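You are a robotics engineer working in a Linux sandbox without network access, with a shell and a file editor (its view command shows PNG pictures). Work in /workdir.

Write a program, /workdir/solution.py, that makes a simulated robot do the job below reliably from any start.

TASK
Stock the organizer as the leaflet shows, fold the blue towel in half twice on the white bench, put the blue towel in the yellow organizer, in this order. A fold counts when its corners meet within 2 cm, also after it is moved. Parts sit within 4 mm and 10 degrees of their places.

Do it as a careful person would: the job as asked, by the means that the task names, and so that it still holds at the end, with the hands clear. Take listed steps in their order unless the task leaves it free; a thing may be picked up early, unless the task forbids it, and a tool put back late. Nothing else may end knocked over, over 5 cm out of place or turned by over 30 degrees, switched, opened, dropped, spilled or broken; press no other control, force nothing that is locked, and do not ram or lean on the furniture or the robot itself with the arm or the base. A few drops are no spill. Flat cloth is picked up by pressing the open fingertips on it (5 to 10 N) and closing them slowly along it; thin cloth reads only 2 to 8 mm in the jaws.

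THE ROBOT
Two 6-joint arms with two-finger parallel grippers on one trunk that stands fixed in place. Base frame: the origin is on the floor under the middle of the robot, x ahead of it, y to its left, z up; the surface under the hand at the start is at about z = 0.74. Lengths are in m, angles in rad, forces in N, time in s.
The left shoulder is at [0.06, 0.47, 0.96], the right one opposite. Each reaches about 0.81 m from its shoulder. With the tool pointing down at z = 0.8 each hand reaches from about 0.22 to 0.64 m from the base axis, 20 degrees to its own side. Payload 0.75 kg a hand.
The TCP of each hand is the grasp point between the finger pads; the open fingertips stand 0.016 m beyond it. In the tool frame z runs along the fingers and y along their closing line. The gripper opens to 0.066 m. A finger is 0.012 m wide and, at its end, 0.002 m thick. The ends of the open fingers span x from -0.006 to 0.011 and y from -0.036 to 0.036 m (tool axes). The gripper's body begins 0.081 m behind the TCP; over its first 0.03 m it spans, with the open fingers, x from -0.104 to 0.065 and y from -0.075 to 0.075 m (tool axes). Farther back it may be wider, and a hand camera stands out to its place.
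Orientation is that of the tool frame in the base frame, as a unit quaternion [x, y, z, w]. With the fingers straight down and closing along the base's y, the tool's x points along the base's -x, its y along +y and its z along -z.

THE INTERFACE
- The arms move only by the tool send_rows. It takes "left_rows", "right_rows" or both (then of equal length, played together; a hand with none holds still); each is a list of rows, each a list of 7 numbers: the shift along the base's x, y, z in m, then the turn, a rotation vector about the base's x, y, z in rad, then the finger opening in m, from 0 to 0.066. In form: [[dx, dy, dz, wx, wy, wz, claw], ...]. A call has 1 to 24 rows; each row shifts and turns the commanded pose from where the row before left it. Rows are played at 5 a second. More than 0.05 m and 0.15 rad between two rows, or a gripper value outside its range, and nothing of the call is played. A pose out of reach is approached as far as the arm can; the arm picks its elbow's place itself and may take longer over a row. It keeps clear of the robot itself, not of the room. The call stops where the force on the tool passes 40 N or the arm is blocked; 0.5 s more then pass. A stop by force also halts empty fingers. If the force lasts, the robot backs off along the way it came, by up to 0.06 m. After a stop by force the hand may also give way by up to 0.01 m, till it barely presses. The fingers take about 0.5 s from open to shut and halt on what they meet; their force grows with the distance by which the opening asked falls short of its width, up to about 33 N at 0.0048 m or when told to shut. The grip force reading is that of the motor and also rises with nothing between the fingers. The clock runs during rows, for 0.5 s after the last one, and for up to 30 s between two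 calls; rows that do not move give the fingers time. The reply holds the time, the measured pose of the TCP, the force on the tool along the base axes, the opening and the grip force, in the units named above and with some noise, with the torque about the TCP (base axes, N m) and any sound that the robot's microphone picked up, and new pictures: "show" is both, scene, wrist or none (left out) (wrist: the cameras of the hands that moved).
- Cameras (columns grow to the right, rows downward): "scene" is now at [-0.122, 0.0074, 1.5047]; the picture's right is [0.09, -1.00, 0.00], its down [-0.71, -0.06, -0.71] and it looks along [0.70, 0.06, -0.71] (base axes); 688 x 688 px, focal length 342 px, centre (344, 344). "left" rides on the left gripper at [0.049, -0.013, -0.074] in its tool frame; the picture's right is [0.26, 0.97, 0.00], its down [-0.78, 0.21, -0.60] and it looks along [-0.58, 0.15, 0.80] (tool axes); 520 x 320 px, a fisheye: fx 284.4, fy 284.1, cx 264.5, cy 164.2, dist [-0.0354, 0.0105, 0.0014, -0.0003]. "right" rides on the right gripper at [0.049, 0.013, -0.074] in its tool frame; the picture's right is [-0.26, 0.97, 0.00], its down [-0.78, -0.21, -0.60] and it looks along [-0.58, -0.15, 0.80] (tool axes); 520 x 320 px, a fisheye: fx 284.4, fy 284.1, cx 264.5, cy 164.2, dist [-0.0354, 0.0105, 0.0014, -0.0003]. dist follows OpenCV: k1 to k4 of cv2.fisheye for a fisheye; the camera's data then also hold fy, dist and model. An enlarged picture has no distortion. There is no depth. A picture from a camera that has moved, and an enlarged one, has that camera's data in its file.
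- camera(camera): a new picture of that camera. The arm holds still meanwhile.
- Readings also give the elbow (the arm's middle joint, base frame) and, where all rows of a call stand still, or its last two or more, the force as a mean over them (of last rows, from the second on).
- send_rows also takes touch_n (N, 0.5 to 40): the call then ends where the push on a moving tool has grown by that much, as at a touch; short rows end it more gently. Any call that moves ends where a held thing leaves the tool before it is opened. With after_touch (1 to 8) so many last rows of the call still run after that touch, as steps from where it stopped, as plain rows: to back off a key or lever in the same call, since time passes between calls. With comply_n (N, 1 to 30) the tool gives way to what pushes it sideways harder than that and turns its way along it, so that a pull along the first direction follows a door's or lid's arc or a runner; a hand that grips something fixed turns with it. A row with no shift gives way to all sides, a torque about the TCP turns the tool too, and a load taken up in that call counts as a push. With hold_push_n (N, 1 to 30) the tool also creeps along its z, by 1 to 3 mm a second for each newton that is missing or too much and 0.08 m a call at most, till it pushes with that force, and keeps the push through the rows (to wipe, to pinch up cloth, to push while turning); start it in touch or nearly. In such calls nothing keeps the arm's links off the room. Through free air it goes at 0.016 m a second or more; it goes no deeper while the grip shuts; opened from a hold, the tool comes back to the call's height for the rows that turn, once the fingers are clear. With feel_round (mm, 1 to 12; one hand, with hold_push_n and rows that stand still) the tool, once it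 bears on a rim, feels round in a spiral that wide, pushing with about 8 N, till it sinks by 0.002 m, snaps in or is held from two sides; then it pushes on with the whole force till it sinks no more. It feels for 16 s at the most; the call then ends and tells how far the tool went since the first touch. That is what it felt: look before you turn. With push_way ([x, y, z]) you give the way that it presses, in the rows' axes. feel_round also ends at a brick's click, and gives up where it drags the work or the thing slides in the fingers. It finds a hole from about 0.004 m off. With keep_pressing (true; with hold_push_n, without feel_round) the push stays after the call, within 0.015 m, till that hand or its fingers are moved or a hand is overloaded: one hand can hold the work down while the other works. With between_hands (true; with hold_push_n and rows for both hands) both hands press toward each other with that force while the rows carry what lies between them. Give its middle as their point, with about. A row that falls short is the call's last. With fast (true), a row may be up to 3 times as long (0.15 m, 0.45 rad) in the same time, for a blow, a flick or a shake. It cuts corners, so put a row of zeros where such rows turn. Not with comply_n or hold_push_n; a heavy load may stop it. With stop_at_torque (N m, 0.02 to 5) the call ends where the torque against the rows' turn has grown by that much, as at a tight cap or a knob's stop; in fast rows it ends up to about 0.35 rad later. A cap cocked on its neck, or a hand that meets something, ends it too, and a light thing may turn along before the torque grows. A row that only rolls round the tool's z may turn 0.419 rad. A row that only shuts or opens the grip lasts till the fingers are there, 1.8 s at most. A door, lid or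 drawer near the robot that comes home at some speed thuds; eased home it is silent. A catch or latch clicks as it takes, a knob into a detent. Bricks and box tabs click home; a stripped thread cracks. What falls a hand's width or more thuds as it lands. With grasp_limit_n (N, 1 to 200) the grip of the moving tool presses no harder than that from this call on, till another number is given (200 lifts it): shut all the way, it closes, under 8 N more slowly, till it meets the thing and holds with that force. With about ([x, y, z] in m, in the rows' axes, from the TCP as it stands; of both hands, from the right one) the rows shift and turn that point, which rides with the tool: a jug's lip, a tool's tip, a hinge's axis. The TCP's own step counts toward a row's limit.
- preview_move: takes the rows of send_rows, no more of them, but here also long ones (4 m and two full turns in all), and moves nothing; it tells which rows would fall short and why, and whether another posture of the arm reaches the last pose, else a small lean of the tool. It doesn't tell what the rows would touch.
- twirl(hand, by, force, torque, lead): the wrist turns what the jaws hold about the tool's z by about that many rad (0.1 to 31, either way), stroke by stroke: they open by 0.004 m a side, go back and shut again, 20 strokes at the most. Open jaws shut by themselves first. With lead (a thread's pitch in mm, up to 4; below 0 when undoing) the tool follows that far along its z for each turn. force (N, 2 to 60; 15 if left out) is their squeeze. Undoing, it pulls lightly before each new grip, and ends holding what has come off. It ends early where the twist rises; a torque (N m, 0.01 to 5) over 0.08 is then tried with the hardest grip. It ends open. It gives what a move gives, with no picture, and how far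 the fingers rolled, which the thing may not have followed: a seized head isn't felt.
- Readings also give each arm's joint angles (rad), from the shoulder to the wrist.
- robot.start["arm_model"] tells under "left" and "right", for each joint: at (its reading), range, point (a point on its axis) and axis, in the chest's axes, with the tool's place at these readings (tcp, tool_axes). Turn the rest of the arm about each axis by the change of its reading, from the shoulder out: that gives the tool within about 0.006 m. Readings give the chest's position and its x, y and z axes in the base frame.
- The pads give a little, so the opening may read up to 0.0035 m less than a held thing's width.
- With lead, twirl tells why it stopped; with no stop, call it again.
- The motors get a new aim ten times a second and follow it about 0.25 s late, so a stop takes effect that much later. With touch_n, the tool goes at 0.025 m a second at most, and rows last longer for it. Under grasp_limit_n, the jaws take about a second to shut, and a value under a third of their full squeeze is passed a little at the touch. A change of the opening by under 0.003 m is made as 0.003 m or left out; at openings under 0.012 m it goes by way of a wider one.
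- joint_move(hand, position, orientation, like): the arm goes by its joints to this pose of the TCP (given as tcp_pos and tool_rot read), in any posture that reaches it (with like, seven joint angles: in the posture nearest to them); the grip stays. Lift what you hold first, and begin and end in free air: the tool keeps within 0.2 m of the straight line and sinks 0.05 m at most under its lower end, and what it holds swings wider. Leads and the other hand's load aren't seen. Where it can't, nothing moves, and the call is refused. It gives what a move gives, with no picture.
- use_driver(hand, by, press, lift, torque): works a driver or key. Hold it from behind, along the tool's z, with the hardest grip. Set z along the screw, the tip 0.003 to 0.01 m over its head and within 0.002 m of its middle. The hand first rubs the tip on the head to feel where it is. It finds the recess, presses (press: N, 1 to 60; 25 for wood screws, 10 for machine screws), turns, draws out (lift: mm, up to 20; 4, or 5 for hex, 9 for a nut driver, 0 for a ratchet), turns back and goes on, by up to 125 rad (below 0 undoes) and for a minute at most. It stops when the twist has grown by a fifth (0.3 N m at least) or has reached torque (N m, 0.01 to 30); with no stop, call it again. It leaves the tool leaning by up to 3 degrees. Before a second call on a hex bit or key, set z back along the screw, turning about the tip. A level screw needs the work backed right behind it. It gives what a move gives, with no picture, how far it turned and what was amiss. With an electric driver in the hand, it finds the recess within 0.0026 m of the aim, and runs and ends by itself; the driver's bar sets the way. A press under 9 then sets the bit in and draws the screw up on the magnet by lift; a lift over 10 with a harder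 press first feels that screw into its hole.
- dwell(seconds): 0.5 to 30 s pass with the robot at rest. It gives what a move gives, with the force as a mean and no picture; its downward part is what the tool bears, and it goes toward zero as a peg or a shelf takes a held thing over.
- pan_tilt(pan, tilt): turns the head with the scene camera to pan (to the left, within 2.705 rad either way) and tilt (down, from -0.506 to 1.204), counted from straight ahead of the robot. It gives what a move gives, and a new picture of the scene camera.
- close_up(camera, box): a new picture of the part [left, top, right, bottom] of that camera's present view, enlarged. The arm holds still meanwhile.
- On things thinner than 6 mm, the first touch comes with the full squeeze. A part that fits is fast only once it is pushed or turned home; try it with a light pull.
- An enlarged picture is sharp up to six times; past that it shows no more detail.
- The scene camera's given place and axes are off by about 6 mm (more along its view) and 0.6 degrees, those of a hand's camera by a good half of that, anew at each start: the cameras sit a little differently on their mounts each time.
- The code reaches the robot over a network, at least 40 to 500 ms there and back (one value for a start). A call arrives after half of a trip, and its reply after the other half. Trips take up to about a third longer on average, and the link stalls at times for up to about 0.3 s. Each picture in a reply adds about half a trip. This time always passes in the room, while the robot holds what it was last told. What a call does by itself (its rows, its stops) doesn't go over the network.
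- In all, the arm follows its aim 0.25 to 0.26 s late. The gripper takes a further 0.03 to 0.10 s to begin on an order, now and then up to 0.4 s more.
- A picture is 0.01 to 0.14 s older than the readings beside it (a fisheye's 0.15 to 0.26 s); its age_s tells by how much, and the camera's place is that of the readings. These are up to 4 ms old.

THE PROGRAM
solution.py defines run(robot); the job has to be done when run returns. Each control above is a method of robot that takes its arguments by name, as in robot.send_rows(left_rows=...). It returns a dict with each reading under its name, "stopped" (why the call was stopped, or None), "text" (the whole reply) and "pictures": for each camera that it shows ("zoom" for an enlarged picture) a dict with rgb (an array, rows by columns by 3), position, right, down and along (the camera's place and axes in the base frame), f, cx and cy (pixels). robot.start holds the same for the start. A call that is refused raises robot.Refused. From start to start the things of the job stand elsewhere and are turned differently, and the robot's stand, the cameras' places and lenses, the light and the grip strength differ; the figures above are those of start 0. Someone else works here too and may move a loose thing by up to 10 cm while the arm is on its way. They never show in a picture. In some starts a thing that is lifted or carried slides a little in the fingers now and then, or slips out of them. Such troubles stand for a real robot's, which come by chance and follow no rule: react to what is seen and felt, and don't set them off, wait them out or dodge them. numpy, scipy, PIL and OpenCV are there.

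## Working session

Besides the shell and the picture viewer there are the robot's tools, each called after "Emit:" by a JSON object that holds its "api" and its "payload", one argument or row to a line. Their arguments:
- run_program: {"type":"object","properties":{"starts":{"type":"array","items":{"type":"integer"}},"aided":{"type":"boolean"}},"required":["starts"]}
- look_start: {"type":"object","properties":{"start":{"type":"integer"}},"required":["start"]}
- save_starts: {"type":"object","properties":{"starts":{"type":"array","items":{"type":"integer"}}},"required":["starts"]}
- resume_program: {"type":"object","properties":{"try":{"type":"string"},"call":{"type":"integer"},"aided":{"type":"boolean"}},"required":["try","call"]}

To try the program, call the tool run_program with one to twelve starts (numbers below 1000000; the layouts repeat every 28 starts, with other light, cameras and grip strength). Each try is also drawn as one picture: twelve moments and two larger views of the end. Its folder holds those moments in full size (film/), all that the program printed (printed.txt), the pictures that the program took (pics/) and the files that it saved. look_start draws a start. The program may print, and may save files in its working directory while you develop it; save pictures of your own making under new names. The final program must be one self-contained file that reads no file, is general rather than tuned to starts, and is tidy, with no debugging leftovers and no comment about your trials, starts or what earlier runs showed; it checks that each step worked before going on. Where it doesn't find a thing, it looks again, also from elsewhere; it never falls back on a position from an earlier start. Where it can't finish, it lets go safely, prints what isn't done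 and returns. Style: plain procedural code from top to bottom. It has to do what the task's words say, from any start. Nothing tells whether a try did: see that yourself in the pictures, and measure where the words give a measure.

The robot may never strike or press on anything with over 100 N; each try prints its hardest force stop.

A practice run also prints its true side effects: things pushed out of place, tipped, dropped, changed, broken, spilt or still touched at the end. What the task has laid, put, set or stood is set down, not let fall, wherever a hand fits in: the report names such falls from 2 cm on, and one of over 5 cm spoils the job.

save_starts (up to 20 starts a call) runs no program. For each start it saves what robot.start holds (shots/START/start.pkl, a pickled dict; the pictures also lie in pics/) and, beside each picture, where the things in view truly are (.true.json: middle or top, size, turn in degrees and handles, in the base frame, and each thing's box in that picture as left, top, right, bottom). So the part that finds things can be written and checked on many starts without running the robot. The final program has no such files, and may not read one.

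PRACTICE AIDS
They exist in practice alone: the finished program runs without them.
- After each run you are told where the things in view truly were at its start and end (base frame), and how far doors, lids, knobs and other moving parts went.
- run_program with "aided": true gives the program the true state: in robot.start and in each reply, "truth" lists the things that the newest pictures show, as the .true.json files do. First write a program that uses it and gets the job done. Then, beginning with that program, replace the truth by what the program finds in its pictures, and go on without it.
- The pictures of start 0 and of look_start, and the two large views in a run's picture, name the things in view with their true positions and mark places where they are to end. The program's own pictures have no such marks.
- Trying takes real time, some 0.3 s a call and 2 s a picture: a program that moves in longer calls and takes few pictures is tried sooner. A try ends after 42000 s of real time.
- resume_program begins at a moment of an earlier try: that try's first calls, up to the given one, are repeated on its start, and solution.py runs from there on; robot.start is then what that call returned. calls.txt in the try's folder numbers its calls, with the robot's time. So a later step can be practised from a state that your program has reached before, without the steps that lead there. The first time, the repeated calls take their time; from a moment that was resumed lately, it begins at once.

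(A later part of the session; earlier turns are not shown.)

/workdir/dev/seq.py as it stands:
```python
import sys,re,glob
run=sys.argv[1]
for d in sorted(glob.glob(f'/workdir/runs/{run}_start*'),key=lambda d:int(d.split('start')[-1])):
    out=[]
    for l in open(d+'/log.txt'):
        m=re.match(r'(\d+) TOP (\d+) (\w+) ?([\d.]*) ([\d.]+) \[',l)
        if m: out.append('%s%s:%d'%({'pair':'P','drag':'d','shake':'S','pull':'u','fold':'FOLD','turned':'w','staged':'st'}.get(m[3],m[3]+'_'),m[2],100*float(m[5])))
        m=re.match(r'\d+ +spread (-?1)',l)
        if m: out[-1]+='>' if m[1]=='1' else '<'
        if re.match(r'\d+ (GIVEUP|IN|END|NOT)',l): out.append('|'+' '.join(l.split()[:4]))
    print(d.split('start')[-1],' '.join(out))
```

Emit:
{"api": "run_program", "payload": {
  "starts": [0,1,2,3,4,6,7,8,9,13,21,23],
  "aided": true
}}

```text
start 0: the program ran to its end; ended at 630 s after 297 calls; force stops 1, the hardest at 40 N; side effects: none; picture: runs/084_start0/film.png
truly, at the start (base frame, m): yellow organizer middle [0.462, 0.026, 0.755], turned -81.0 degrees; brass pipe nipple middle [0.318, -0.196, 0.759], turned -177.0 degrees; brass pipe nipple middle [0.632, -0.241, 0.765], turned 127.0 degrees; brass pipe nipple middle [0.553, -0.187, 0.772], turned 106.0 degrees; brass pipe nipple middle [0.576, -0.286, 0.778], turned -31.0 degrees; brass pipe nipple middle [0.661, -0.173, 0.784], turned -54.0 degrees; brass pipe nipple middle [0.438, -0.279, 0.791], turned -87.0 degrees; black pipe nipple middle [0.552, -0.35, 0.759], turned -84.0 degrees; black pipe nipple middle [0.343, -0.355, 0.765], turned -179.0 degrees; black pipe nipple middle [0.451, -0.177, 0.772], turned -65.0 degrees; black pipe nipple middle [0.296,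 -0.277, 0.778], turned 66.0 degrees; black pipe nipple middle [0.35, -0.257, 0.784], turned 119.0 degrees; black pipe nipple middle [0.504, -0.215, 0.791], turned 176.0 degrees; blue towel middle [0.475, 0.37, 0.755], its own corners [[0.439, 0.372, 0.741], [0.402, 0.289, 0.764], [0.508, 0.244, 0.741], [0.585, 0.468, 0.741]], 36% lying open; white bench top [0.595, 0.215, 0.74], turned -90.0 degrees; yellow organizer top [0.516, 0.034, 0.744], turned -81.0 degrees
truly, at the end (base frame, m): yellow organizer middle [0.508, -0.244, 0.755], turned -79.0 degrees; brass pipe nipple middle [0.318, -0.196, 0.759], turned -177.0 degrees; brass pipe nipple middle [0.655, -0.357, 0.765], turned 123.0 degrees; brass pipe nipple middle [0.58, -0.371, 0.772], turned 92.0 degrees; brass pipe nipple middle [0.601, -0.367, 0.778], turned -23.0 degrees; brass pipe nipple middle [0.681, -0.213, 0.784], turned -22.0 degrees; brass pipe nipple middle [0.459, -0.394, 0.791], turned -90.0 degrees; black pipe nipple middle [0.341, -0.359, 0.765], turned 176.0 degrees; black pipe nipple middle [0.488, -0.392, 0.772], turned -79.0 degrees; black pipe nipple middle [0.296, -0.277, 0.778], turned 66.0 degrees; black pipe nipple middle [0.377, -0.413, 0.784], turned 113.0 degrees; black pipe nipple middle [0.532, -0.383, 0.791], turned 168.0 degrees; blue towel middle [0.355, 0.173, 0.743], its own corners [[0.291, 0.339, 0.741], [0.285, 0.338, 0.744], [0.29, 0.003, 0.743], [0.294, 0.005, 0.741]], 53% lying open; white bench top [0.595, 0.215, 0.74], turned -90.0 degrees; leaflet middle [0.83, -0.048, 0.873], turned -90.0 degrees

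start 1: the program ran to its end; ended at 631 s after 320 calls; force stops 0; side effects: shop towel is still touched; picture: runs/084_start1/film.png
truly, at the start (base frame, m): yellow organizer middle [0.446, -0.05, 0.755], turned -85.0 degrees; brass pipe nipple middle [0.336, -0.472, 0.759], turned 51.0 degrees; brass pipe nipple middle [0.516, -0.472, 0.765], turned -138.0 degrees; brass pipe nipple middle [0.331, -0.346, 0.772], turned -148.0 degrees; brass pipe nipple middle [0.554, -0.382, 0.778], turned -109.0 degrees; brass pipe nipple middle [0.467, -0.331, 0.784], turned -79.0 degrees; brass pipe nipple middle [0.523, -0.337, 0.791], turned -104.0 degrees; black pipe nipple middle [0.323, -0.417, 0.759], turned 140.0 degrees; black pipe nipple middle [0.461, -0.405, 0.765], turned -107.0 degrees; black pipe nipple middle [0.614, -0.409, 0.772], turned -130.0 degrees; black pipe nipple middle [0.602, -0.286, 0.778], turned -171.0 degrees; black pipe nipple middle [0.404, -0.255, 0.784], turned 164.0 degrees; black pipe nipple middle [0.399, -0.379, 0.791], turned -154.0 degrees; blue towel middle [0.504, 0.28, 0.757], its own corners [[0.467, 0.289, 0.741], [0.41, 0.219, 0.771], [0.48, 0.223, 0.769], [0.613, 0.371, 0.741]], 29% lying open; white bench top [0.595, 0.115, 0.74], turned -90.0 degrees; yellow organizer top [0.501, -0.045, 0.744], turned -85.0 degrees
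truly, at the end (base frame, m): yellow organizer middle [0.465, -0.229, 0.755], turned -84.0 degrees; brass pipe nipple middle [0.336, -0.472, 0.759], turned 51.0 degrees; brass pipe nipple middle [0.334, -0.382, 0.772], turned -146.0 degrees; brass pipe nipple middle [0.554, -0.382, 0.778], turned -109.0 degrees; brass pipe nipple middle [0.472, -0.367, 0.784], turned -78.0 degrees; brass pipe nipple middle [0.526, -0.362, 0.791], turned -103.0 degrees; black pipe nipple middle [0.323, -0.417, 0.759], turned 140.0 degrees; black pipe nipple middle [0.461, -0.405, 0.765], turned -107.0 degrees; black pipe nipple middle [0.614, -0.409, 0.772], turned -130.0 degrees; black pipe nipple middle [0.61, -0.355, 0.778], turned -177.0 degrees; black pipe nipple middle [0.421, -0.375, 0.784], turned 164.0 degrees; black pipe nipple middle [0.397, -0.384, 0.791], turned -157.0 degrees; blue towel middle [0.466, 0.153, 0.841], its own corners [[0.463, 0.313, 0.773], [0.478, 0.023, 0.754], [0.49, 0.011, 0.763], [0.466, 0.293, 0.773]], 10% lying open; white bench top [0.595, 0.115, 0.74], turned -90.0 degrees; yellow organizer top [0.52, -0.223, 0.744], turned -84.0 degrees; leaflet middle [0.778, -0.191, 0.873], turned -98.0 degrees

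start 2: the program ran to its end; ended at 633 s after 307 calls; force stops 6, the hardest at 55 N; side effects: shop towel is still touched; picture: runs/084_start2/film.png
truly, at the start (base frame, m): yellow organizer middle [0.496, -0.048, 0.755], turned -92.0 degrees; brass pipe nipple middle [0.428, -0.571, 0.759], turned -101.0 degrees; brass pipe nipple middle [0.574, -0.489, 0.765], turned -70.0 degrees; brass pipe nipple middle [0.501, -0.33, 0.772], turned 42.0 degrees; brass pipe nipple middle [0.412, -0.303, 0.778], turned -93.0 degrees; brass pipe nipple middle [0.498, -0.497, 0.784], turned -75.0 degrees; brass pipe nipple middle [0.469, -0.414, 0.791], turned -71.0 degrees; black pipe nipple middle [0.575, -0.31, 0.759], turned -9.0 degrees; black pipe nipple middle [0.295, -0.163, 0.765], turned -162.0 degrees; black pipe nipple middle [0.402, -0.382, 0.772], turned 151.0 degrees; black pipe nipple middle [0.494, -0.55, 0.778], turned 115.0 degrees; black pipe nipple middle [0.408, -0.444, 0.784], turned 148.0 degrees; black pipe nipple middle [0.682, -0.489, 0.791], turned -122.0 degrees; blue towel middle [0.528, 0.185, 0.757], its own corners [[0.49, 0.174, 0.741], [0.49, 0.097, 0.776], [0.531, 0.08, 0.779], [0.66, 0.287, 0.741]], 37% lying open; white bench top [0.595, 0.015, 0.74], turned -90.0 degrees; yellow organizer top [0.551, -0.05, 0.744], turned -92.0 degrees
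truly, at the end (base frame, m): yellow organizer middle [0.501, -0.223, 0.755], turned -87.0 degrees; blue towel middle [0.405, 0.132, 0.747], its own corners [[0.31, 0.056, 0.767], [0.369, 0.056, 0.743], [0.41, 0.292, 0.742], [0.309, 0.143, 0.746]], 37% lying open

start 3: the program ran to its end; ended at 634 s after 333 calls; force stops 3, the hardest at 40 N; side effects: shop towel is still touched; picture: runs/084_start3/film.png
truly, at the start (base frame, m): yellow organizer middle [0.454, 0.026, 0.755], turned -97.0 degrees; brass pipe nipple middle [0.612, -0.342, 0.759], turned -51.0 degrees; brass pipe nipple middle [0.526, -0.206, 0.765], turned -89.0 degrees; brass pipe nipple middle [0.437, -0.463, 0.772], turned 41.0 degrees; brass pipe nipple middle [0.469, -0.266, 0.778], turned -14.0 degrees; brass pipe nipple middle [0.562, -0.349, 0.784], turned -77.0 degrees; brass pipe nipple middle [0.322, -0.283, 0.791], turned -83.0 degrees; black pipe nipple middle [0.282, -0.424, 0.759], turned -104.0 degrees; black pipe nipple middle [0.622, -0.466, 0.765], turned -30.0 degrees; black pipe nipple middle [0.497, -0.489, 0.772], turned 43.0 degrees; black pipe nipple middle [0.578, -0.289, 0.778], turned 92.0 degrees; black pipe nipple middle [0.479, -0.374, 0.784], turned -3.0 degrees; black pipe nipple middle [0.708, -0.415, 0.791], turned 74.0 degrees; blue towel middle [0.442, 0.368, 0.759], its own corners [[0.412, 0.346, 0.741], [0.407, 0.279, 0.771], [0.415, 0.29, 0.766], [0.477, 0.482, 0.741]], 27% lying open; white bench top [0.595, 0.115, 0.74], turned -90.0 degrees; yellow organizer top [0.508, 0.019, 0.744], turned -97.0 degrees
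truly, at the end (base frame, m): yellow organizer middle [0.446, -0.222, 0.755], turned -90.0 degrees; brass pipe nipple middle [0.612, -0.36, 0.759], turned -53.0 degrees; black pipe nipple middle [0.708, -0.415, 0.791], turned 74.0 degrees; blue towel middle [0.452, 0.123, 0.742], its own corners [[0.269, 0.237, 0.741], [0.332, -0.021, 0.768], [0.551, -0.003, 0.749], [0.539, 0.281, 0.758]], 87% lying open; white bench top [0.595, 0.115, 0.74], turned -90.0 degrees

start 4: the program ran to its end; ended at 633 s after 302 calls; force stops 4, the hardest at 51 N; side effects: none; picture: runs/084_start4/film.png
truly, at the start (base frame, m): yellow organizer middle [0.461, -0.116, 0.755], turned -77.0 degrees; brass pipe nipple middle [0.355, -0.426, 0.759], turned -150.0 degrees; brass pipe nipple middle [0.473, -0.485, 0.765], turned -69.0 degrees; brass pipe nipple middle [0.483, -0.543, 0.772], turned 27.0 degrees; brass pipe nipple middle [0.467, -0.326, 0.778], turned -135.0 degrees; brass pipe nipple middle [0.417, -0.4, 0.784], turned -84.0 degrees; brass pipe nipple middle [0.46, -0.404, 0.791], turned -114.0 degrees; black pipe nipple middle [0.606, -0.369, 0.759], turned -52.0 degrees; black pipe nipple middle [0.307, -0.377, 0.765], turned 61.0 degrees; black pipe nipple middle [0.297, -0.431, 0.772], turned -125.0 degrees; black pipe nipple middle [0.533, -0.572, 0.778], turned -158.0 degrees; black pipe nipple middle [0.301, -0.547, 0.784], turned -127.0 degrees; black pipe nipple middle [0.285, -0.485, 0.791], turned -60.0 degrees; blue towel middle [0.546, 0.248, 0.757], its own corners [[0.511, 0.255, 0.741], [0.455, 0.204, 0.759], [0.48, 0.204, 0.758], [0.665, 0.303, 0.741]], 30% lying open; white bench top [0.595, 0.015, 0.74], turned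 -90.0 degrees; yellow organizer top [0.515, -0.103, 0.744], turned -77.0 degrees
truly, at the end (base frame, m): yellow organizer middle [0.475, -0.206, 0.755], turned -87.0 degrees; brass pipe nipple middle [0.355, -0.426, 0.759], turned -150.0 degrees; brass pipe nipple middle [0.473, -0.485, 0.765], turned -69.0 degrees; brass pipe nipple middle [0.483, -0.543, 0.772], turned 27.0 degrees; brass pipe nipple middle [0.467, -0.345, 0.778], turned -131.0 degrees; brass pipe nipple middle [0.417, -0.4, 0.784], turned -84.0 degrees; brass pipe nipple middle [0.46, -0.404, 0.791], turned -114.0 degrees; black pipe nipple middle [0.606, -0.369, 0.759], turned -52.0 degrees; black pipe nipple middle [0.307, -0.377, 0.765], turned 61.0 degrees; black pipe nipple middle [0.297, -0.431, 0.772], turned -125.0 degrees; black pipe nipple middle [0.533, -0.572, 0.778], turned -158.0 degrees; black pipe nipple middle [0.301, -0.547, 0.784], turned -127.0 degrees; black pipe nipple middle [0.285, -0.485, 0.791], turned -60.0 degrees; blue towel middle [0.391, 0.229, 0.75], its own corners [[0.401, 0.197, 0.741], [0.349, 0.076, 0.741], [0.412, 0.292, 0.741], [0.425, 0.44, 0.744]], 53% lying open; white bench top [0.595, 0.015, 0.74], turned -90.0 degrees

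start 6: the program ran to its end; ended at 631 s after 298 calls; force stops 0; side effects: none; picture: runs/084_start6/film.png
truly, at the start (base frame, m): yellow organizer middle [0.545, 0.011, 0.755], turned 4.0 degrees; brass pipe nipple middle [0.48, -0.306, 0.759], turned -107.0 degrees; brass pipe nipple middle [0.571, -0.476, 0.765], turned 33.0 degrees; brass pipe nipple middle [0.42, -0.244, 0.772], turned 158.0 degrees; brass pipe nipple middle [0.664, -0.391, 0.778], turned -115.0 degrees; brass pipe nipple middle [0.544, -0.302, 0.784], turned -59.0 degrees; brass pipe nipple middle [0.573, -0.247, 0.791], turned -77.0 degrees; black pipe nipple middle [0.694, -0.209, 0.759], turned 169.0 degrees; black pipe nipple middle [0.39, -0.454, 0.765], turned 31.0 degrees; black pipe nipple middle [0.612, -0.393, 0.772], turned -93.0 degrees; black pipe nipple middle [0.657, -0.459, 0.778], turned -100.0 degrees; black pipe nipple middle [0.497, -0.37, 0.784], turned 50.0 degrees; black pipe nipple middle [0.487, -0.462, 0.791], turned -159.0 degrees; blue towel middle [0.6, 0.361, 0.758], its own corners [[0.577, 0.347, 0.741], [0.552, 0.28, 0.76], [0.653, 0.236, 0.741], [0.686, 0.464, 0.741]], 31% lying open; white bench top [0.695, 0.115, 0.74], turned -90.0 degrees; yellow organizer top [0.541, 0.066, 0.744], turned 4.0 degrees
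truly, at the end (base frame, m): yellow organizer middle [0.564, -0.218, 0.755], turned 12.0 degrees; blue towel middle [0.551, 0.182, 0.742], its own corners [[0.647, 0.022, 0.75], [0.425, 0.009, 0.742], [0.399, 0.334, 0.741], [0.63, 0.34, 0.768]], 87% lying open; white bench top [0.695, 0.115, 0.74], turned -90.0 degrees

start 7: the program ran to its end; ended at 629 s after 326 calls; force stops 2, the hardest at 40 N; side effects: shop towel is still touched; picture: runs/084_start7/film.png
truly, at the start (base frame, m): yellow organizer middle [0.514, 0.013, 0.755], turned -59.0 degrees; brass pipe nipple middle [0.39, -0.431, 0.759], turned -79.0 degrees; brass pipe nipple middle [0.627, -0.418, 0.765], turned -92.0 degrees; brass pipe nipple middle [0.658, -0.353, 0.772], turned 11.0 degrees; brass pipe nipple middle [0.317, -0.402, 0.778], turned -113.0 degrees; brass pipe nipple middle [0.546, -0.348, 0.784], turned -71.0 degrees; brass pipe nipple middle [0.603, -0.295, 0.791], turned -93.0 degrees; black pipe nipple middle [0.33, -0.281, 0.759], turned -46.0 degrees; black pipe nipple middle [0.455, -0.307, 0.765], turned 80.0 degrees; black pipe nipple middle [0.506, -0.253, 0.772], turned -53.0 degrees; black pipe nipple middle [0.413, -0.247, 0.778], turned 46.0 degrees; black pipe nipple middle [0.685, -0.255, 0.784], turned 71.0 degrees; black pipe nipple middle [0.376, -0.366, 0.791], turned -1.0 degrees; blue towel middle [0.542, 0.415, 0.759], its own corners [[0.508, 0.411, 0.741], [0.472, 0.345, 0.779], [0.486, 0.354, 0.769], [0.66, 0.499, 0.741]], 28% lying open; white bench top [0.645, 0.165, 0.74], turned -90.0 degrees; yellow organizer top [0.561, 0.041, 0.744], turned -59.0 degrees
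truly, at the end (base frame, m): yellow organizer middle [0.584, -0.191, 0.755], turned -82.0 degrees; brass pipe nipple middle [0.658, -0.353, 0.772], turned 11.0 degrees; brass pipe nipple middle [0.546, -0.348, 0.784], turned -71.0 degrees; brass pipe nipple middle [0.61, -0.327, 0.791], turned -93.0 degrees; black pipe nipple middle [0.462, -0.351, 0.765], turned 78.0 degrees; black pipe nipple middle [0.518, -0.343, 0.772], turned -53.0 degrees; black pipe nipple middle [0.404, -0.256, 0.778], turned 34.0 degrees; black pipe nipple middle [0.696, -0.317, 0.784], turned 63.0 degrees; black pipe nipple middle [0.376, -0.366, 0.791], turned -1.0 degrees; blue towel middle [0.465, 0.186, 0.837], its own corners [[0.472, 0.33, 0.767], [0.454, 0.044, 0.752], [0.461, 0.04, 0.751], [0.485, 0.326, 0.768]], 7% lying open; white bench top [0.645, 0.165, 0.74], turned -90.0 degrees; yellow organizer top [0.639, -0.183, 0.744], turned -82.0 degrees

start 8: the program ran to its end; ended at 633 s after 297 calls; force stops 1, the hardest at 40 N; side effects: none; picture: runs/084_start8/film.png
truly, at the start (base frame, m): yellow organizer middle [0.463, 0.069, 0.755], turned -90.0 degrees; brass pipe nipple middle [0.351, -0.344, 0.759], turned -5.0 degrees; brass pipe nipple middle [0.392, -0.268, 0.765], turned 15.0 degrees; brass pipe nipple middle [0.575, -0.324, 0.772], turned -14.0 degrees; brass pipe nipple middle [0.585, -0.185, 0.778], turned -59.0 degrees; brass pipe nipple middle [0.66, -0.266, 0.784], turned -92.0 degrees; brass pipe nipple middle [0.402, -0.135, 0.791], turned -70.0 degrees; black pipe nipple middle [0.542, -0.383, 0.759], turned -26.0 degrees; black pipe nipple middle [0.44, -0.207, 0.765], turned 59.0 degrees; black pipe nipple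 middle [0.319, -0.215, 0.772], turned -148.0 degrees; black pipe nipple middle [0.31, -0.29, 0.778], turned -125.0 degrees; black pipe nipple middle [0.387, -0.215, 0.784], turned 111.0 degrees; black pipe nipple middle [0.578, -0.233, 0.791], turned -139.0 degrees; blue towel middle [0.55, 0.379, 0.755], its own corners [[0.518, 0.353, 0.741], [0.513, 0.286, 0.771], [0.61, 0.261, 0.741], [0.599, 0.508, 0.741]], 34% lying open; white bench top [0.595, 0.215, 0.74], turned -90.0 degrees; yellow organizer top [0.518, 0.069, 0.744], turned -90.0 degrees
truly, at the end (base frame, m): yellow organizer middle [0.473, -0.222, 0.755], turned -89.0 degrees; brass pipe nipple middle [0.352, -0.363, 0.759], turned -5.0 degrees; brass pipe nipple middle [0.4, -0.362, 0.765], turned 12.0 degrees; brass pipe nipple middle [0.57, -0.383, 0.772], turned -29.0 degrees; brass pipe nipple middle [0.603, -0.358, 0.778], turned -33.0 degrees; brass pipe nipple middle [0.66, -0.266, 0.784], turned -92.0 degrees; brass pipe nipple middle [0.421, -0.361, 0.791], turned -77.0 degrees; black pipe nipple middle [0.542, -0.383, 0.759], turned -26.0 degrees; black pipe nipple middle [0.444, -0.364, 0.765], turned 56.0 degrees; black pipe nipple middle [0.328, -0.366, 0.772], turned -142.0 degrees; black pipe nipple middle [0.296, -0.325, 0.778], turned -164.0 degrees; black pipe nipple middle [0.377, -0.365, 0.784], turned 101.0 degrees; black pipe nipple middle [0.58, -0.362, 0.791], turned -160.0 degrees; blue towel middle [0.36, 0.185, 0.748], its own corners [[0.276, 0.06, 0.747], [0.249, 0.307, 0.754], [0.406, 0.027, 0.749], [0.326, 0.291, 0.748]], 40% lying open; white bench top [0.595, 0.215, 0.74], turned -90.0 degrees

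start 9: the program ran to its end; ended at 634 s after 277 calls; force stops 0; side effects: shop towel is still touched; picture: runs/084_start9/film.png
truly, at the start (base frame, m): yellow organizer middle [0.57, 0.001, 0.755], turned -18.0 degrees; brass pipe nipple middle [0.788, -0.383, 0.759], turned -65.0 degrees; brass pipe nipple middle [0.569, -0.362, 0.765], turned 12.0 degrees; brass pipe nipple middle [0.57, -0.409, 0.772], turned -169.0 degrees; brass pipe nipple middle [0.44, -0.252, 0.778], turned 138.0 degrees; brass pipe nipple middle [0.658, -0.392, 0.784], turned -126.0 degrees; brass pipe nipple middle [0.497, -0.302, 0.791], turned -124.0 degrees; black pipe nipple middle [0.505, -0.496, 0.759], turned -163.0 degrees; black pipe nipple middle [0.493, -0.236, 0.765], turned 21.0 degrees; black pipe nipple middle [0.426, -0.348, 0.772], turned -81.0 degrees; black pipe nipple middle [0.725, -0.25, 0.778], turned 43.0 degrees; black pipe nipple middle [0.658, -0.45, 0.784], turned 101.0 degrees; black pipe nipple middle [0.617, -0.306, 0.791], turned -48.0 degrees; blue towel middle [0.629, 0.343, 0.758], its own corners [[0.595, 0.339, 0.741], [0.569, 0.258, 0.757], [0.699, 0.232, 0.741], [0.683, 0.446, 0.741]], 30% lying open; white bench top [0.695, 0.115, 0.74], turned -90.0 degrees; yellow organizer top [0.588, 0.053, 0.744], turned -18.0 degrees
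truly, at the end (base frame, m): yellow organizer middle [0.524, -0.27, 0.755], turned 7.0 degrees; brass pipe nipple middle [0.788, -0.383, 0.759], turned -65.0 degrees; brass pipe nipple middle [0.569, -0.453, 0.772], turned 170.0 degrees; brass pipe nipple middle [0.454, -0.456, 0.778], turned 114.0 degrees; brass pipe nipple middle [0.515, -0.448, 0.791], turned -126.0 degrees; black pipe nipple middle [0.505, -0.496, 0.759], turned -163.0 degrees; black pipe nipple middle [0.49, -0.454, 0.765], turned -28.0 degrees; black pipe nipple middle [0.429, -0.462, 0.772], turned -104.0 degrees; black pipe nipple middle [0.725, -0.25, 0.778], turned 43.0 degrees; black pipe nipple middle [0.657, -0.451, 0.784], turned 101.0 degrees; black pipe nipple middle [0.629, -0.436, 0.791], turned -69.0 degrees; blue towel middle [0.481, 0.077, 0.752], its own corners [[0.568, 0.059, 0.75], [0.439, -0.005, 0.741], [0.458, -0.048, 0.759], [0.561, 0.142, 0.741]], 28% lying open; white bench top [0.695, 0.115, 0.74], turned -90.0 degrees; hose cap middle [0.41, -0.78, 0.748], turned -90.0 degrees; leaflet middle [0.888, -0.129, 0.873], turned -90.0 degrees; hose cap middle [0.5, -0.775, 0.748], turned -90.0 degrees

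start 13: the program ran to its end; ended at 634 s after 295 calls; force stops 0; side effects: none; picture: runs/084_start13/film.png
truly, at the start (base frame, m): yellow organizer middle [0.549, 0.05, 0.755], turned -84.0 degrees; brass pipe nipple middle [0.365, -0.392, 0.759], turned 3.0 degrees; brass pipe nipple middle [0.513, -0.13, 0.765], turned 133.0 degrees; brass pipe nipple middle [0.49, -0.4, 0.772], turned 91.0 degrees; brass pipe nipple middle [0.671, -0.443, 0.778], turned -31.0 degrees; brass pipe nipple middle [0.747, -0.384, 0.784], turned -51.0 degrees; brass pipe nipple middle [0.493, -0.27, 0.791], turned -124.0 degrees; black pipe nipple middle [0.406, -0.346, 0.759], turned -92.0 degrees; black pipe nipple middle [0.545, -0.246, 0.765], turned -73.0 degrees; black pipe nipple middle [0.44, -0.393, 0.772], turned 69.0 degrees; black pipe nipple middle [0.525, -0.454, 0.778], turned -175.0 degrees; black pipe nipple middle [0.716, -0.496, 0.784], turned 145.0 degrees; black pipe nipple middle [0.569, -0.393, 0.791], turned 28.0 degrees; blue towel middle [0.618, 0.348, 0.758], its own corners [[0.585, 0.332, 0.741], [0.546, 0.269, 0.761], [0.642, 0.233, 0.741], [0.716, 0.42, 0.741]], 31% lying open; white bench top [0.695, 0.115, 0.74], turned -90.0 degrees; yellow organizer top [0.604, 0.056, 0.744], turned -84.0 degrees
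truly, at the end (base frame, m): yellow organizer middle [0.594, -0.259, 0.755], turned -71.0 degrees; brass pipe nipple middle [0.671, -0.443, 0.778], turned -31.0 degrees; brass pipe nipple middle [0.747, -0.384, 0.784], turned -51.0 degrees; brass pipe nipple middle [0.534, -0.427, 0.791], turned -145.0 degrees; black pipe nipple middle [0.44, -0.393, 0.772], turned 69.0 degrees; black pipe nipple middle [0.525, -0.454, 0.778], turned -175.0 degrees; black pipe nipple middle [0.716, -0.496, 0.784], turned 145.0 degrees; blue towel middle [0.522, 0.126, 0.743], its own corners [[0.371, 0.285, 0.741], [0.6, 0.286, 0.745], [0.61, -0.021, 0.776], [0.416, -0.043, 0.752]], 82% lying open; white bench top [0.695, 0.115, 0.74], turned -90.0 degrees; yellow organizer top [0.646, -0.241, 0.744], turned -71.0 degrees

start 21: the program ran to its end; ended at 629 s after 311 calls; force stops 0; side effects: nip brass on the floor; shop towel is still touched; picture: runs/084_start21/film.png
truly, at the start (base frame, m): yellow organizer middle [0.551, 0.069, 0.755], turned -87.0 degrees; brass pipe nipple middle [0.459, -0.17, 0.759], turned 138.0 degrees; brass pipe nipple middle [0.537, -0.349, 0.765], turned 120.0 degrees; brass pipe nipple middle [0.504, -0.218, 0.772], turned 123.0 degrees; brass pipe nipple middle [0.396, -0.277, 0.778], turned 5.0 degrees; brass pipe nipple middle [0.624, -0.3, 0.784], turned -90.0 degrees; brass pipe nipple middle [0.6, -0.208, 0.791], turned -80.0 degrees; black pipe nipple middle [0.713, -0.266, 0.759], turned 172.0 degrees; black pipe nipple middle [0.656, -0.213, 0.765], turned -73.0 degrees; black pipe nipple middle [0.634, -0.15, 0.772], turned 49.0 degrees; black pipe nipple middle [0.603, -0.356, 0.778], turned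 -128.0 degrees; black pipe nipple middle [0.496, -0.281, 0.784], turned -35.0 degrees; black pipe nipple middle [0.436, -0.335, 0.791], turned 64.0 degrees; blue towel middle [0.541, 0.403, 0.767], its own corners [[0.524, 0.402, 0.741], [0.476, 0.335, 0.762], [0.484, 0.338, 0.763], [0.579, 0.498, 0.741]], 19% lying open; white bench top [0.695, 0.215, 0.74], turned -90.0 degrees; yellow organizer top [0.606, 0.073, 0.744], turned -87.0 degrees
truly, at the end (base frame, m): yellow organizer middle [0.588, -0.266, 0.755], turned -65.0 degrees; blue towel middle [0.534, 0.091, 0.745], its own corners [[0.602, 0.259, 0.764], [0.585, -0.008, 0.767], [0.484, -0.106, 0.741], [0.355, 0.157, 0.743]], 66% lying open; white bench top [0.695, 0.215, 0.74], turned -90.0 degrees; leaflet middle [0.858, -0.071, 0.873], turned -85.0 degrees

start 23: the program ran to its end; ended at 631 s after 328 calls; force stops 3, the hardest at 40 N; side effects: none; picture: runs/084_start23/film.png
truly, at the start (base frame, m): yellow organizer middle [0.513, -0.088, 0.755], turned -9.0 degrees; brass pipe nipple middle [0.446, -0.528, 0.759], turned -12.0 degrees; brass pipe nipple middle [0.487, -0.492, 0.765], turned 7.0 degrees; brass pipe nipple middle [0.614, -0.506, 0.772], turned 166.0 degrees; brass pipe nipple middle [0.395, -0.448, 0.778], turned -91.0 degrees; brass pipe nipple middle [0.507, -0.45, 0.784], turned -54.0 degrees; brass pipe nipple middle [0.435, -0.374, 0.791], turned -74.0 degrees; black pipe nipple middle [0.63, -0.369, 0.759], turned -26.0 degrees; black pipe nipple middle [0.539, -0.572, 0.765], turned 89.0 degrees; black pipe nipple middle [0.557, -0.481, 0.772], turned -109.0 degrees; black pipe nipple middle [0.474, -0.584, 0.778], turned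 1.0 degrees; black pipe nipple middle [0.297, -0.368, 0.784], turned -14.0 degrees; black pipe nipple middle [0.375, -0.304, 0.791], turned -94.0 degrees; blue towel middle [0.504, 0.175, 0.758], its own corners [[0.471, 0.185, 0.741], [0.41, 0.114, 0.774], [0.471, 0.126, 0.769], [0.606, 0.26, 0.741]], 29% lying open; white bench top [0.595, 0.015, 0.74], turned -90.0 degrees; yellow organizer top [0.522, -0.033, 0.744], turned -9.0 degrees
truly, at the end (base frame, m): yellow organizer middle [0.495, -0.242, 0.755], turned 6.0 degrees; brass pipe nipple middle [0.446, -0.528, 0.759], turned -12.0 degrees; brass pipe nipple middle [0.487, -0.492, 0.765], turned 7.0 degrees; brass pipe nipple middle [0.614, -0.506, 0.772], turned 166.0 degrees; brass pipe nipple middle [0.395, -0.448, 0.778], turned -91.0 degrees; brass pipe nipple middle [0.507, -0.45, 0.784], turned -54.0 degrees; brass pipe nipple middle [0.439, -0.423, 0.791], turned -81.0 degrees; black pipe nipple middle [0.636, -0.407, 0.759], turned -35.0 degrees; black pipe nipple middle [0.539, -0.572, 0.765], turned 89.0 degrees; black pipe nipple middle [0.557, -0.481, 0.772], turned -109.0 degrees; black pipe nipple middle [0.297, -0.368, 0.784], turned -14.0 degrees; black pipe nipple middle [0.376, -0.428, 0.791], turned -119.0 degrees; blue towel middle [0.465, 0.144, 0.749], its own corners [[0.367, 0.01, 0.75], [0.436, 0.099, 0.762], [0.419, 0.285, 0.741], [0.531, 0.283, 0.741]], 32% lying open; white bench top [0.595, 0.015, 0.74], turned -90.0 degrees
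```

```bash
cd /workdir; python3 dev/seq.py 084; grep -E "FOLD1|FOLD2|PUT| IN |GIVEUP" runs/084_start*/log.txt | sed 's/runs.084_start//; s/.log.txt//' | grep -v "time limit" | cut -c1-200
```

```text
0 d0:36 P1:65 FOLD2:98 F1_3:52 w4:51 F2_5:26 st6:28 T_7:28 |304 IN True MAX S8:28 d9:23 d10:26 P11:36 d12:74 P13:74 FOLD14:97 |628 GIVEUP time limit
1 d0:28 d1:50 P2:78 FOLD3:100 F1_4:51 P5:51 FOLD6:89 F1_7:54 P8:54 P9:88 FOLD10:100 F1_11:54 P12:54 P13:84 FOLD14:98 |629 GIVEUP time limit
2 d0:38 P1:51 FOLD2:100 F1_3:51 w4:51 F2_5:26 S6:26 d7:41 P8:56 FOLD9:100 F1_10:51 w11:51 F2_12:30 S13:30 d14:32 d15:35 d16:39 d17:36 P18:37 |631 GIVEUP time limit
3 d0:27 d1:33 d2:45 P3:49 d4:51 P5:56 P6:84 FOLD7:97 F1_8:56 P9:56 P10:78 FOLD11:99 F1_12:47 P13:47 P14:86 |632 GIVEUP time limit
4 d0:30 u1:51 P2:55 P3:70 FOLD4:100 F1_5:51 w6:50 F2_7:28 S8:28 d9:39 P10:41 d11:47 P12:56 d13:53 |630 GIVEUP time limit
6 d0:31 P1:45 d2:54 d3:54 u4:89 d5:88 d6:87 FOLD7:91 F1_8:51 w9:51 w10:50 w11:51 w12:51 S13:51 d14:39 d15:43 P16:57 d17:57 d18:88 d19:86 P20:87 u21:88 P22:87 |628 GIVEUP time limit
7 d0:28 d1:63 d2:73 u3:99 P4:99 FOLD5:99 F1_6:52 w7:51 F2_8:26 st9:27 T_10:27 |372 IN True MAX S11:27 d12:17 d13:32 u14:32 P15:33 P16:90 FOLD17:98 |627 GIVEUP time limit
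8 d0:34 P1:50 FOLD2:99 F1_3:53 P4:53 P5:50 P6:85 d7:21 d8:22 d9:27 d10:31 u11:31 S12:31 d13:30 d14:35 d15:37 P16:40 |631 GIVEUP time limit
9 d0:30 P1:54 FOLD2:95 F1_3:52 w4:51 F2_5:27 S6:27 d7:38 d8:39 d9:47 u10:46 P11:45 d12:56 d13:56 u14:96 S15:95 d16:28 |632 GIVEUP time limit
13 d0:31 P1:51 u2:88 FOLD3:99 F1_4:51 w5:51 F2_6:30 u7:30 S8:30 d9:43 P10:50 d11:44 d12:43 d13:51 P14:49 P15:83 P16:82 |631 GIVEUP time limit
21 d0:19 d1:22 d2:27 P3:32 P4:52 P5:78 FOLD6:99 F1_7:50 w8:52 F2_9:31 u10:31 S11:32 d12:32 d13:38 d14:40 P15:40 |627 GIVEUP time limit
23 d0:30 u1:35 u2:44 P3:44 P4:77 FOLD5:100 P6:91 FOLD7:99 F1_8:52 P9:52 P10:39 P11:53 d12:28 d13:28 P14:32 |629 GIVEUP time limit
0:177 FOLD1 2-1[7,-2,0] 0-3[-11,16,10] True
0:251 FOLD2 MAX 26 1-0[-3,-11,6] 2-0[-16,-21,2] 3-0[-17,-8,0] 1-2[13,10,4] 1-3[14,-3,6] 2-3[1,-13,2] True
0:304 PUT 1-0[-9,1,6] 2-0[-23,13,2] 3-0[-12,18,0] 1-2[14,-12,4] 1-3[3,-17,6] 2-3[-11,-5,2] (array([ 0.5636, -0.2399]), 0.17229628562927246, 0.1678829789161682, np.float64(0.26929883278405575)) [-14]
0:304 IN True MAX 26
1:183 FOLD1 3-0[-9,3,5] 2-1[-29,4,0] True
1:309 FOLD1 3-0[2,-23,0] 2-1[29,-21,2] True
1:469 FOLD1 2-1[37,-23,4] 0-3[-4,23,1] False
13:202 FOLD1 2-1[20,-12,0] 0-3[-1,12,4] True
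13:274 FOLD2 MAX 93 1-0[16,-3,2] 2-3[-1,-10,7] False
2:159 FOLD1 1-2[-8,-2,1] 0-3[1,-1,1] True
2:226 FOLD2 MAX 29 0-1[-14,-19,3] 2-1[-6,-3,1] 3-1[-14,-26,2] 0-2[-8,-16,2] 3-2[-8,-23,1] 0-3[0,7,1] False
2:380 FOLD1 1-0[-5,2,1] 2-3[-3,1,1] True
2:454 FOLD2 MAX 141 1-2[45,-3,1] False
21:380 FOLD1 0-1[-5,0,4] 3-2[-2,-3,2] True
21:459 FOLD2 MAX 115 3-0[-3,-37,0] 2-1[7,-44,6] 3-1[40,29,6] False
23:338 FOLD1 1-0[-8,19,0] 2-3[32,18,1] True
3:388 FOLD1 3-0[-50,-22,12] 2-1[-21,-19,0] True
3:530 FOLD1 3-0[9,12,13] 1-2[58,-12,2] False
4:303 FOLD1 1-0[-6,4,1] 2-3[-5,2,2] True
4:378 FOLD2 MAX 83 0-1[-28,-13,1] 3-1[37,23,12] 1-2[-41,-34,1] 3-2[-4,-11,13] False
6:282 FOLD1 1-0[-2,1,6] 2-3[-18,6,4] True
7:254 FOLD1 3-0[7,4,0] 1-2[-6,-6,2] True
7:320 FOLD2 MAX 23 0-1[-18,-13,3] 2-1[-23,-5,0] 3-1[-15,-17,2] 0-2[5,-8,3] 3-2[8,-12,2] 0-3[-3,4,1] True
7:372 PUT 0-1[-23,4,6] 2-1[-9,16,0] 3-1[-25,8,2] 0-2[-14,-12,6] 3-2[-16,-8,2] 0-3[2,-4,4] (array([ 0.632 , -0.2065]), 0.17154259979724884, 0.1611938327550888, np.float64(0.3567651822683395)) [-3]
7:372 IN True MAX 26
8:169 FOLD1 3-0[-31,-24,4] 2-1[12,-23,0] False
9:166 FOLD1 0-1[-2,0,5] 3-2[-4,-5,2] True
9:244 FOLD2 MAX 29 0-1[17,18,2] 2-1[3,26,0] 0-2[14,-8,2] 0-3[2,-7,5] 1-3[-15,-25,3] 2-3[-12,1,3] False
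```

```bash
cd /workdir; for s in 0 2 7 9 4 13 21; do echo "== $s"; awk '/TURNED/{f=1} f&&/(side edge|down|closed|middle|pinched|hang|landed|STOP)/{print} /FOLD2/{f=0}' runs/084_start$s/log.txt | cut -c1-230 | head -22; done; cat dev/mm.py | head -40
```

```text
== 0
214    side edge left [0] [419, 180]
214    side edge right [0] [411, 15]
216     down ([0, 0, -2], [-5, -4, -3]) ([2, 2, 0], [14, -8, -4])
221   STOP row 10 (right hand): the held thing left the tool; the commanded pose i [3.3, -1.8, 2.6] [-4.6, -4.8, 2.3]
229     closed ('left', 0.005, 'c1[-94,38,-1]') ('right', 0.0035, 'c3[112,117,7]')
229    middle 2 [8, -32, 2] [16, 34, 3] [0.18, 0.72] [98] [165]
231    pinched [555, 176, 759, 334, 185, 741, 305, 173, 741, 539, 166, 750] [0.005, 0.0035] 2-1[-29,-12,0] 0-3[16,10,9]
233    hang [444, 203, 773, 400, 193, 781, 410, 185, 761, 444, 189, 769] [] 1-0[-44,-10,8] 0-2[34,18,12] 1-2[-10,8,20] 3-2[34,4,8] 0-3[0,14,4] 1-3[-44,4,12]
242    landed [311, 189, 741, 313, 180, 747, 295, 170, 743, 293, 182, 741] [] 1-0[2,-9,6] 2-0[-16,-19,2] 3-0[-18,-7,0] 1-2[18,10,4] 1-3[20,-2,6] 2-3[2,-12,2]
285     down ([1, 1, 2], [5, 0, -1])
288     closed ('right', 0.004, 'c1[35,151,0]')
321     down ([3, 2, 7], [14, -13, -8])
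329     closed ('right', 0.004, 'c1[2,5,9]')
356     down ([1, 0, -1], [-1, 6, 3])
360     closed ('left', 0.0, 'c1[-4,0,2]')
370     down ([2, -2, 0], [-11, -5, 0])
383     closed ('left', 0.002, 'c1[-2,2,1]')
408     down ([4, -1, 0], [-6, -21, 5])
417     closed ('left', 0.0025, 'c3[114,34,-5]')
441     down ([0, 3, -1], [13, -13, 0])
450     closed ('right', 0.0025, 'c1[-39,130,-2]')
457     down ([1, 0, -2], [-4, -2, 1])
== 2
193    side edge left [0] [421, 182]
193    side edge right [0] [420, 17]
195     down ([2, -1, -1], [-6, -9, 1]) ([3, 2, 1], [7, -4, -3])
205     closed ('left', 0.0071, 'c3[-127,14,-1]') ('right', 0.0034, 'c0[-128,112,-2]')
205    middle 2 [9, -34, 2] [10, 29, 4] [0.18, 0.72] [101] [165]
208    pinched [302, 158, 742, 556, 182, 742, 557, 180, 741, 303, 162, 741] [0.0071, 0.0034] 1-2[-1,2,1] 0-3[-1,-4,1]
210    hang [401, 179, 747, 441, 196, 752, 419, 193, 747, 418, 172, 742] [] 1-0[40,17,5] 2-0[18,14,0] 1-2[22,3,5] 0-3[-17,7,5] 1-3[23,24,10] 2-3[1,21,5]
218    landed [276, 162, 744, 289, 180, 741, 283, 178, 742, 274, 155, 743] [] 0-1[-13,-18,3] 2-1[-6,-2,1] 3-1[-15,-25,2] 0-2[-7,-16,2] 3-2[-9,-23,1] 0-3[2,7,1]
417    side edge left [0] [449, 165]
417    side edge right [0] [439, 20]
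419     down ([2, -4, -1], [-4, -13, 1]) ([3, 5, 1], [12, -1, 2])
424   STOP row 10 (left hand): the held thing left the tool; the commanded pose is [-2.6, 1.4, 3.8] [1.6, 1.3, 0.3]
428     closed ('left', 0.0028, 'c1[133,17,0]') ('right', 0.0029, 'c1[144,74,-2]')
428    middle 2 [20, -45, 2] [19, 43, 4] [0.3, 0.72] [58] [145]
430    pinched [634, 121, 741, 602, 137, 742, 343, 177, 742, 338, 174, 741] [0.0028, 0.0029] 1-0[-32,16,1] 2-3[5,3,1]
432    hang [528, 132, 741, 468, 186, 770, 457, 184, 775, 421, 87, 744] [] 2-1[-11,-2,5]
435   STOP row 9 (left hand): the force on the tool passed its limit at 54 N (the  [-7.5, 10.5, -3.0] [-7.6, -12.1, -0.9]
436   STOP row 2 (left hand): the force on the tool passed its limit at 47 N (the  [-5.3, 6.6, -4.0] [-6.1, -9.1, -0.7]
437   STOP row 2 (right hand): the force on the tool passed its limit at 46 N (the [-7.7, 9.0, -2.0] [-6.0, -8.9, -1.7]
440   STOP row 4 (left hand): the force on the tool passed its limit at 55 N (the  [-2.0, 2.2, -7.8] [-2.1, -0.2, -3.8]
442   STOP row 1 (right hand): the force on the tool passed its limit at 48 N (the [-3.6, 6.7, -1.2] [-2.3, -3.9, -0.1]
443   STOP row 1 (right hand): the force on the tool passed its limit at 54 N (the [-2.3, 2.2, -6.9] [2.0, 4.8, -2.5]
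== 7
287    side edge left [-1] [460, 170]
287    side edge right [5] [441, 1]
289     down ([4, -3, 1], [-9, -20, -2]) ([1, 1, -1], [11, 1, -14])
300     closed ('left', 0.0057, 'c3[-111,42,-2]') ('right', 0.0037, 'c3[-96,149,-1]')
300    middle 2 [4, -34, 3] [8, 27, 2] [0.16, 0.7] [108] [170]
302    pinched [347, 184, 742, 599, 151, 743, 615, 145, 741, 352, 178, 741] [0.0055, 0.0037] 1-2[-16,6,2] 0-3[-5,6,1]
304    hang [441, 177, 747, 487, 179, 754, 496, 177, 741, 455, 165, 748] [] 1-0[46,2,7] 3-0[14,-12,1] 0-2[-55,0,6] 1-2[-9,2,13] 3-2[-41,-12,7] 1-3[32,14,6]
312    landed [337, 178, 744, 351, 190, 741, 329, 185, 741, 339, 173, 743] [] 0-1[-14,-12,3] 2-1[-22,-5,0] 3-1[-12,-17,2] 0-2[8,-7,3] 3-2[10,-12,2] 0-3[-2,5,1]
353     down ([-2, 7, 1], [14, -10, 12])
356     closed ('right', 0.004, 'c1[64,117,-6]')
387     down ([2, 3, 4], [15, -10, -3])
392     closed ('right', 0.0, 'c0[6,11,-2]')
401     down ([2, 3, 2], [6, -8, 1])
405     closed ('right', 0.0033, 'c3[3,5,2]')
431     down ([2, -3, 2], [-13, -7, 3])
435     closed ('left', 0.0015, 'c3[58,-21,-7]')
455     down ([0, -1, -1], [-7, -8, -1])
464     closed ('left', 0.0024, 'c1[4,-5,4]')
484     down ([0, -3, 0], [-10, -4, -1])
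499     down ([1, 1, -1], [1, -7, -1])
503     closed ('right', 0.0018, 'c1[-6,9,20]')
509     down ([1, 0, -1], [-1, -5, 0])
== 9
206    side edge left [2] [541, 120]
206    side edge right [0] [518, -23]
209     down ([3, -1, 1], [-9, -13, 4]) ([2, 3, -1], [12, -1, -7])
221     closed ('left', 0.0086, 'c0[-128,47,0]') ('right', 0.0038, 'c0[-111,136,1]')
221    middle 2 [2, -29, 3] [8, 25, 2] [0.6, 0.64] [90] [145]
223    pinched [415, 139, 744, 410, 137, 741, 699, 90, 741, 694, 90, 743] [0.0082, 0.0038] 0-1[5,2,3] 3-2[-5,0,2]
226    hang [539, 104, 755, 522, 100, 741, 568, 127, 741, 562, 120, 748] [] 0-1[17,4,14] 2-1[46,27,0] 3-1[40,20,7] 0-2[-29,-23,14] 3-2[-6,-7,7] 0-3[-23,-16,7]
235    landed [391, 105, 746, 374, 85, 744, 375, 111, 744, 388, 111, 741] [] 0-1[17,20,2] 2-1[1,26,0] 0-2[16,-6,2] 0-3[3,-6,5] 1-3[-14,-26,3] 2-3[-13,0,3]
== 4
339    side edge left [2] [450, 168]
339    side edge right [-1] [426, 24]
341     down ([3, -2, 1], [-9, -9, 2]) ([2, 3, 0], [8, -5, -2])
346   STOP row 9 (right hand): the held thing left the tool; the commanded pose is [0.9, -0.7, 3.7] [-4.3, -3.9, 2.2]
354     closed ('left', 0.0033, 'c3[134,19,-3]') ('right', 0.0046, 'c1[-120,108,-1]')
354    middle 2 [10, -34, 4] [16, 41, 3] [0.3, 0.72] [71] [146]
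357    pinched [311, 166, 741, 322, 173, 742, 597, 156, 743, 595, 153, 741] [0.0033, 0.0046] 1-0[11,7,1] 2-3[2,3,2]
359    hang [436, 157, 741, 455, 158, 757, 502, 202, 783, 477, 182, 771] [] 1-0[19,1,16] 3-0[41,25,30] 2-1[47,44,26] 3-1[22,24,14] 2-3[25,20,12]
365   STOP row 3 (left hand): the force on the tool passed its limit at 51 N (the  [-1.0, 1.8, -9.1] [-1.6, -0.1, -6.7]
367   STOP row 3 (right hand): the force on the tool passed its limit at 40 N (the [7.3, -6.4, -6.3] [6.3, 6.7, -3.3]
370    landed [270, 137, 741, 298, 150, 742, 340, 183, 741, 336, 173, 753] [] 1-0[28,13,1] 3-1[38,23,11] 1-2[-42,-33,1] 3-2[-4,-10,12]
== 13
242    side edge left [-1] [530, 123]
242    side edge right [1] [505, -37]
245     down ([1, -1, -1], [-9, -6, 5]) ([2, 2, 0], [9, -4, -10])
251     closed ('left', 0.0126, 'c1[-110,38,0]') ('right', 0.0043, 'c2[-112,130,-2]')
251    middle 2 [-3, -30, 2] [9, 25, 3] [0.42, 0.72] [105] [161]
254    pinched [654, 111, 748, 416, 130, 742, 401, 117, 741, 648, 110, 745] [0.0126, 0.0043] 1-2[15,13,1] 0-3[6,1,3]
256    hang [550, 131, 751, 509, 123, 769, 452, 71, 741, 551, 96, 751] [] 1-0[-41,-8,18] 3-0[1,-35,0] 1-3[-42,27,18]
266    landed [381, 123, 741, 398, 119, 743, 340, 44, 742, 339, 54, 738] [] 1-0[17,-4,2] 2-3[1,-10,4]
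== 21
416    side edge left [0] [534, 128]
416    side edge right [4] [528, -22]
418     down ([2, -3, 1], [-10, -8, 4]) ([2, 2, 0], [8, -6, -4])
439     closed ('left', 0.0021, 'c0[-135,38,0]') ('right', 0.0045, 'c3[152,92,-2]')
439    middle 2 [10, -36, 4] [13, 28, 4] [0.38, 0.84] [85] [150]
441    pinched [408, 130, 744, 407, 125, 741, 708, 91, 741, 692, 98, 742] [0.0021, 0.0045] 0-1[1,5,3] 3-2[-16,7,1]
443    hang [483, 135, 741, 473, 121, 741, 602, 84, 741, 587, 107, 741] [] 1-0[-10,-14,0] 3-2[-15,23,0]
452    landed [386, 128, 741, 343, 64, 734, 349, 19, 741, 382, 92, 741] [] 3-0[-4,-36,0] 2-1[6,-45,7] 3-1[39,28,7]
# mm.py RUN cols size pattern... : montage of raw dumps, e.g. 0:hang_s 4:half:1
import sys,glob,pickle,cv2,numpy as np
sys.path.insert(0,'/workdir/dev')
exec(open('/workdir/dev/p1_core.py').read())
run,cols,size=sys.argv[1],int(sys.argv[2]),int(sys.argv[3]); ims=[]
for spec in sys.argv[4:]:
    s,tag,*k=spec.split(':'); F=sorted(glob.glob(f'/workdir/runs/{run}_start{s}/w*_{tag}.pkl')) if not tag.isdigit() else [f'/workdir/runs/{run}_start{s}/top{int(tag):02d}.pkl']
    for i,f in enumerate(F):
        if k and str(i) not in k[0].split(','): continue
        D=pickle.load(open(f,'rb')); c=D['cam']; im=c['rgb'][...,::-1].copy(); sc=size/max(im.shape[:2])
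        im=cv2.resize(im,None,fx=sc,fy=sc,interpolation=cv2.INTER_AREA)
        if D.get('tc') is not None:
            for j,p in enumerate(D['tc']):
                u=tuple(int(v) for v in project(c,p)*sc); cv2.circle(im,u,2,(0,0,255),1); cv2.putText(im,str(j),(u[0]+3,u[1]),0,0.4,(0,0,255),1)
        cv2.putText(im,f'{s} {tag} {i}',(3,14),0,0.5,(0,255,0),1); ims.append(im)
H=max(i.shape[0] for i in ims); ims=[cv2.copyMakeBorder(i,0,H-i.shape[0],0,size-i.shape[1],0) for i in ims]
ims+=[ims[0]*0]*(-len(ims)%cols)
cv2.imwrite('/workdir/view/a.png',np.vstack([np.hstack(ims[i:i+cols]) for i in range(0,len(ims),cols)]))
```

```bash
cd /workdir; python3 dev/mm.py 084 4 400 0:pinched_s:1 0:hang_s:1 0:gap_s:2 0:landed_s:1 2:pinched_s:1 2:hang_s:1 2:gap_s:2 2:landed_s:1 7:pinched_s:1 7:hang_s:1 7:gap_s:2 7:landed_s:1 13:pinched_s:1 13:hang_s:1 13:gap_s:2 13:landed_s:1
```

```text
(no output)
```

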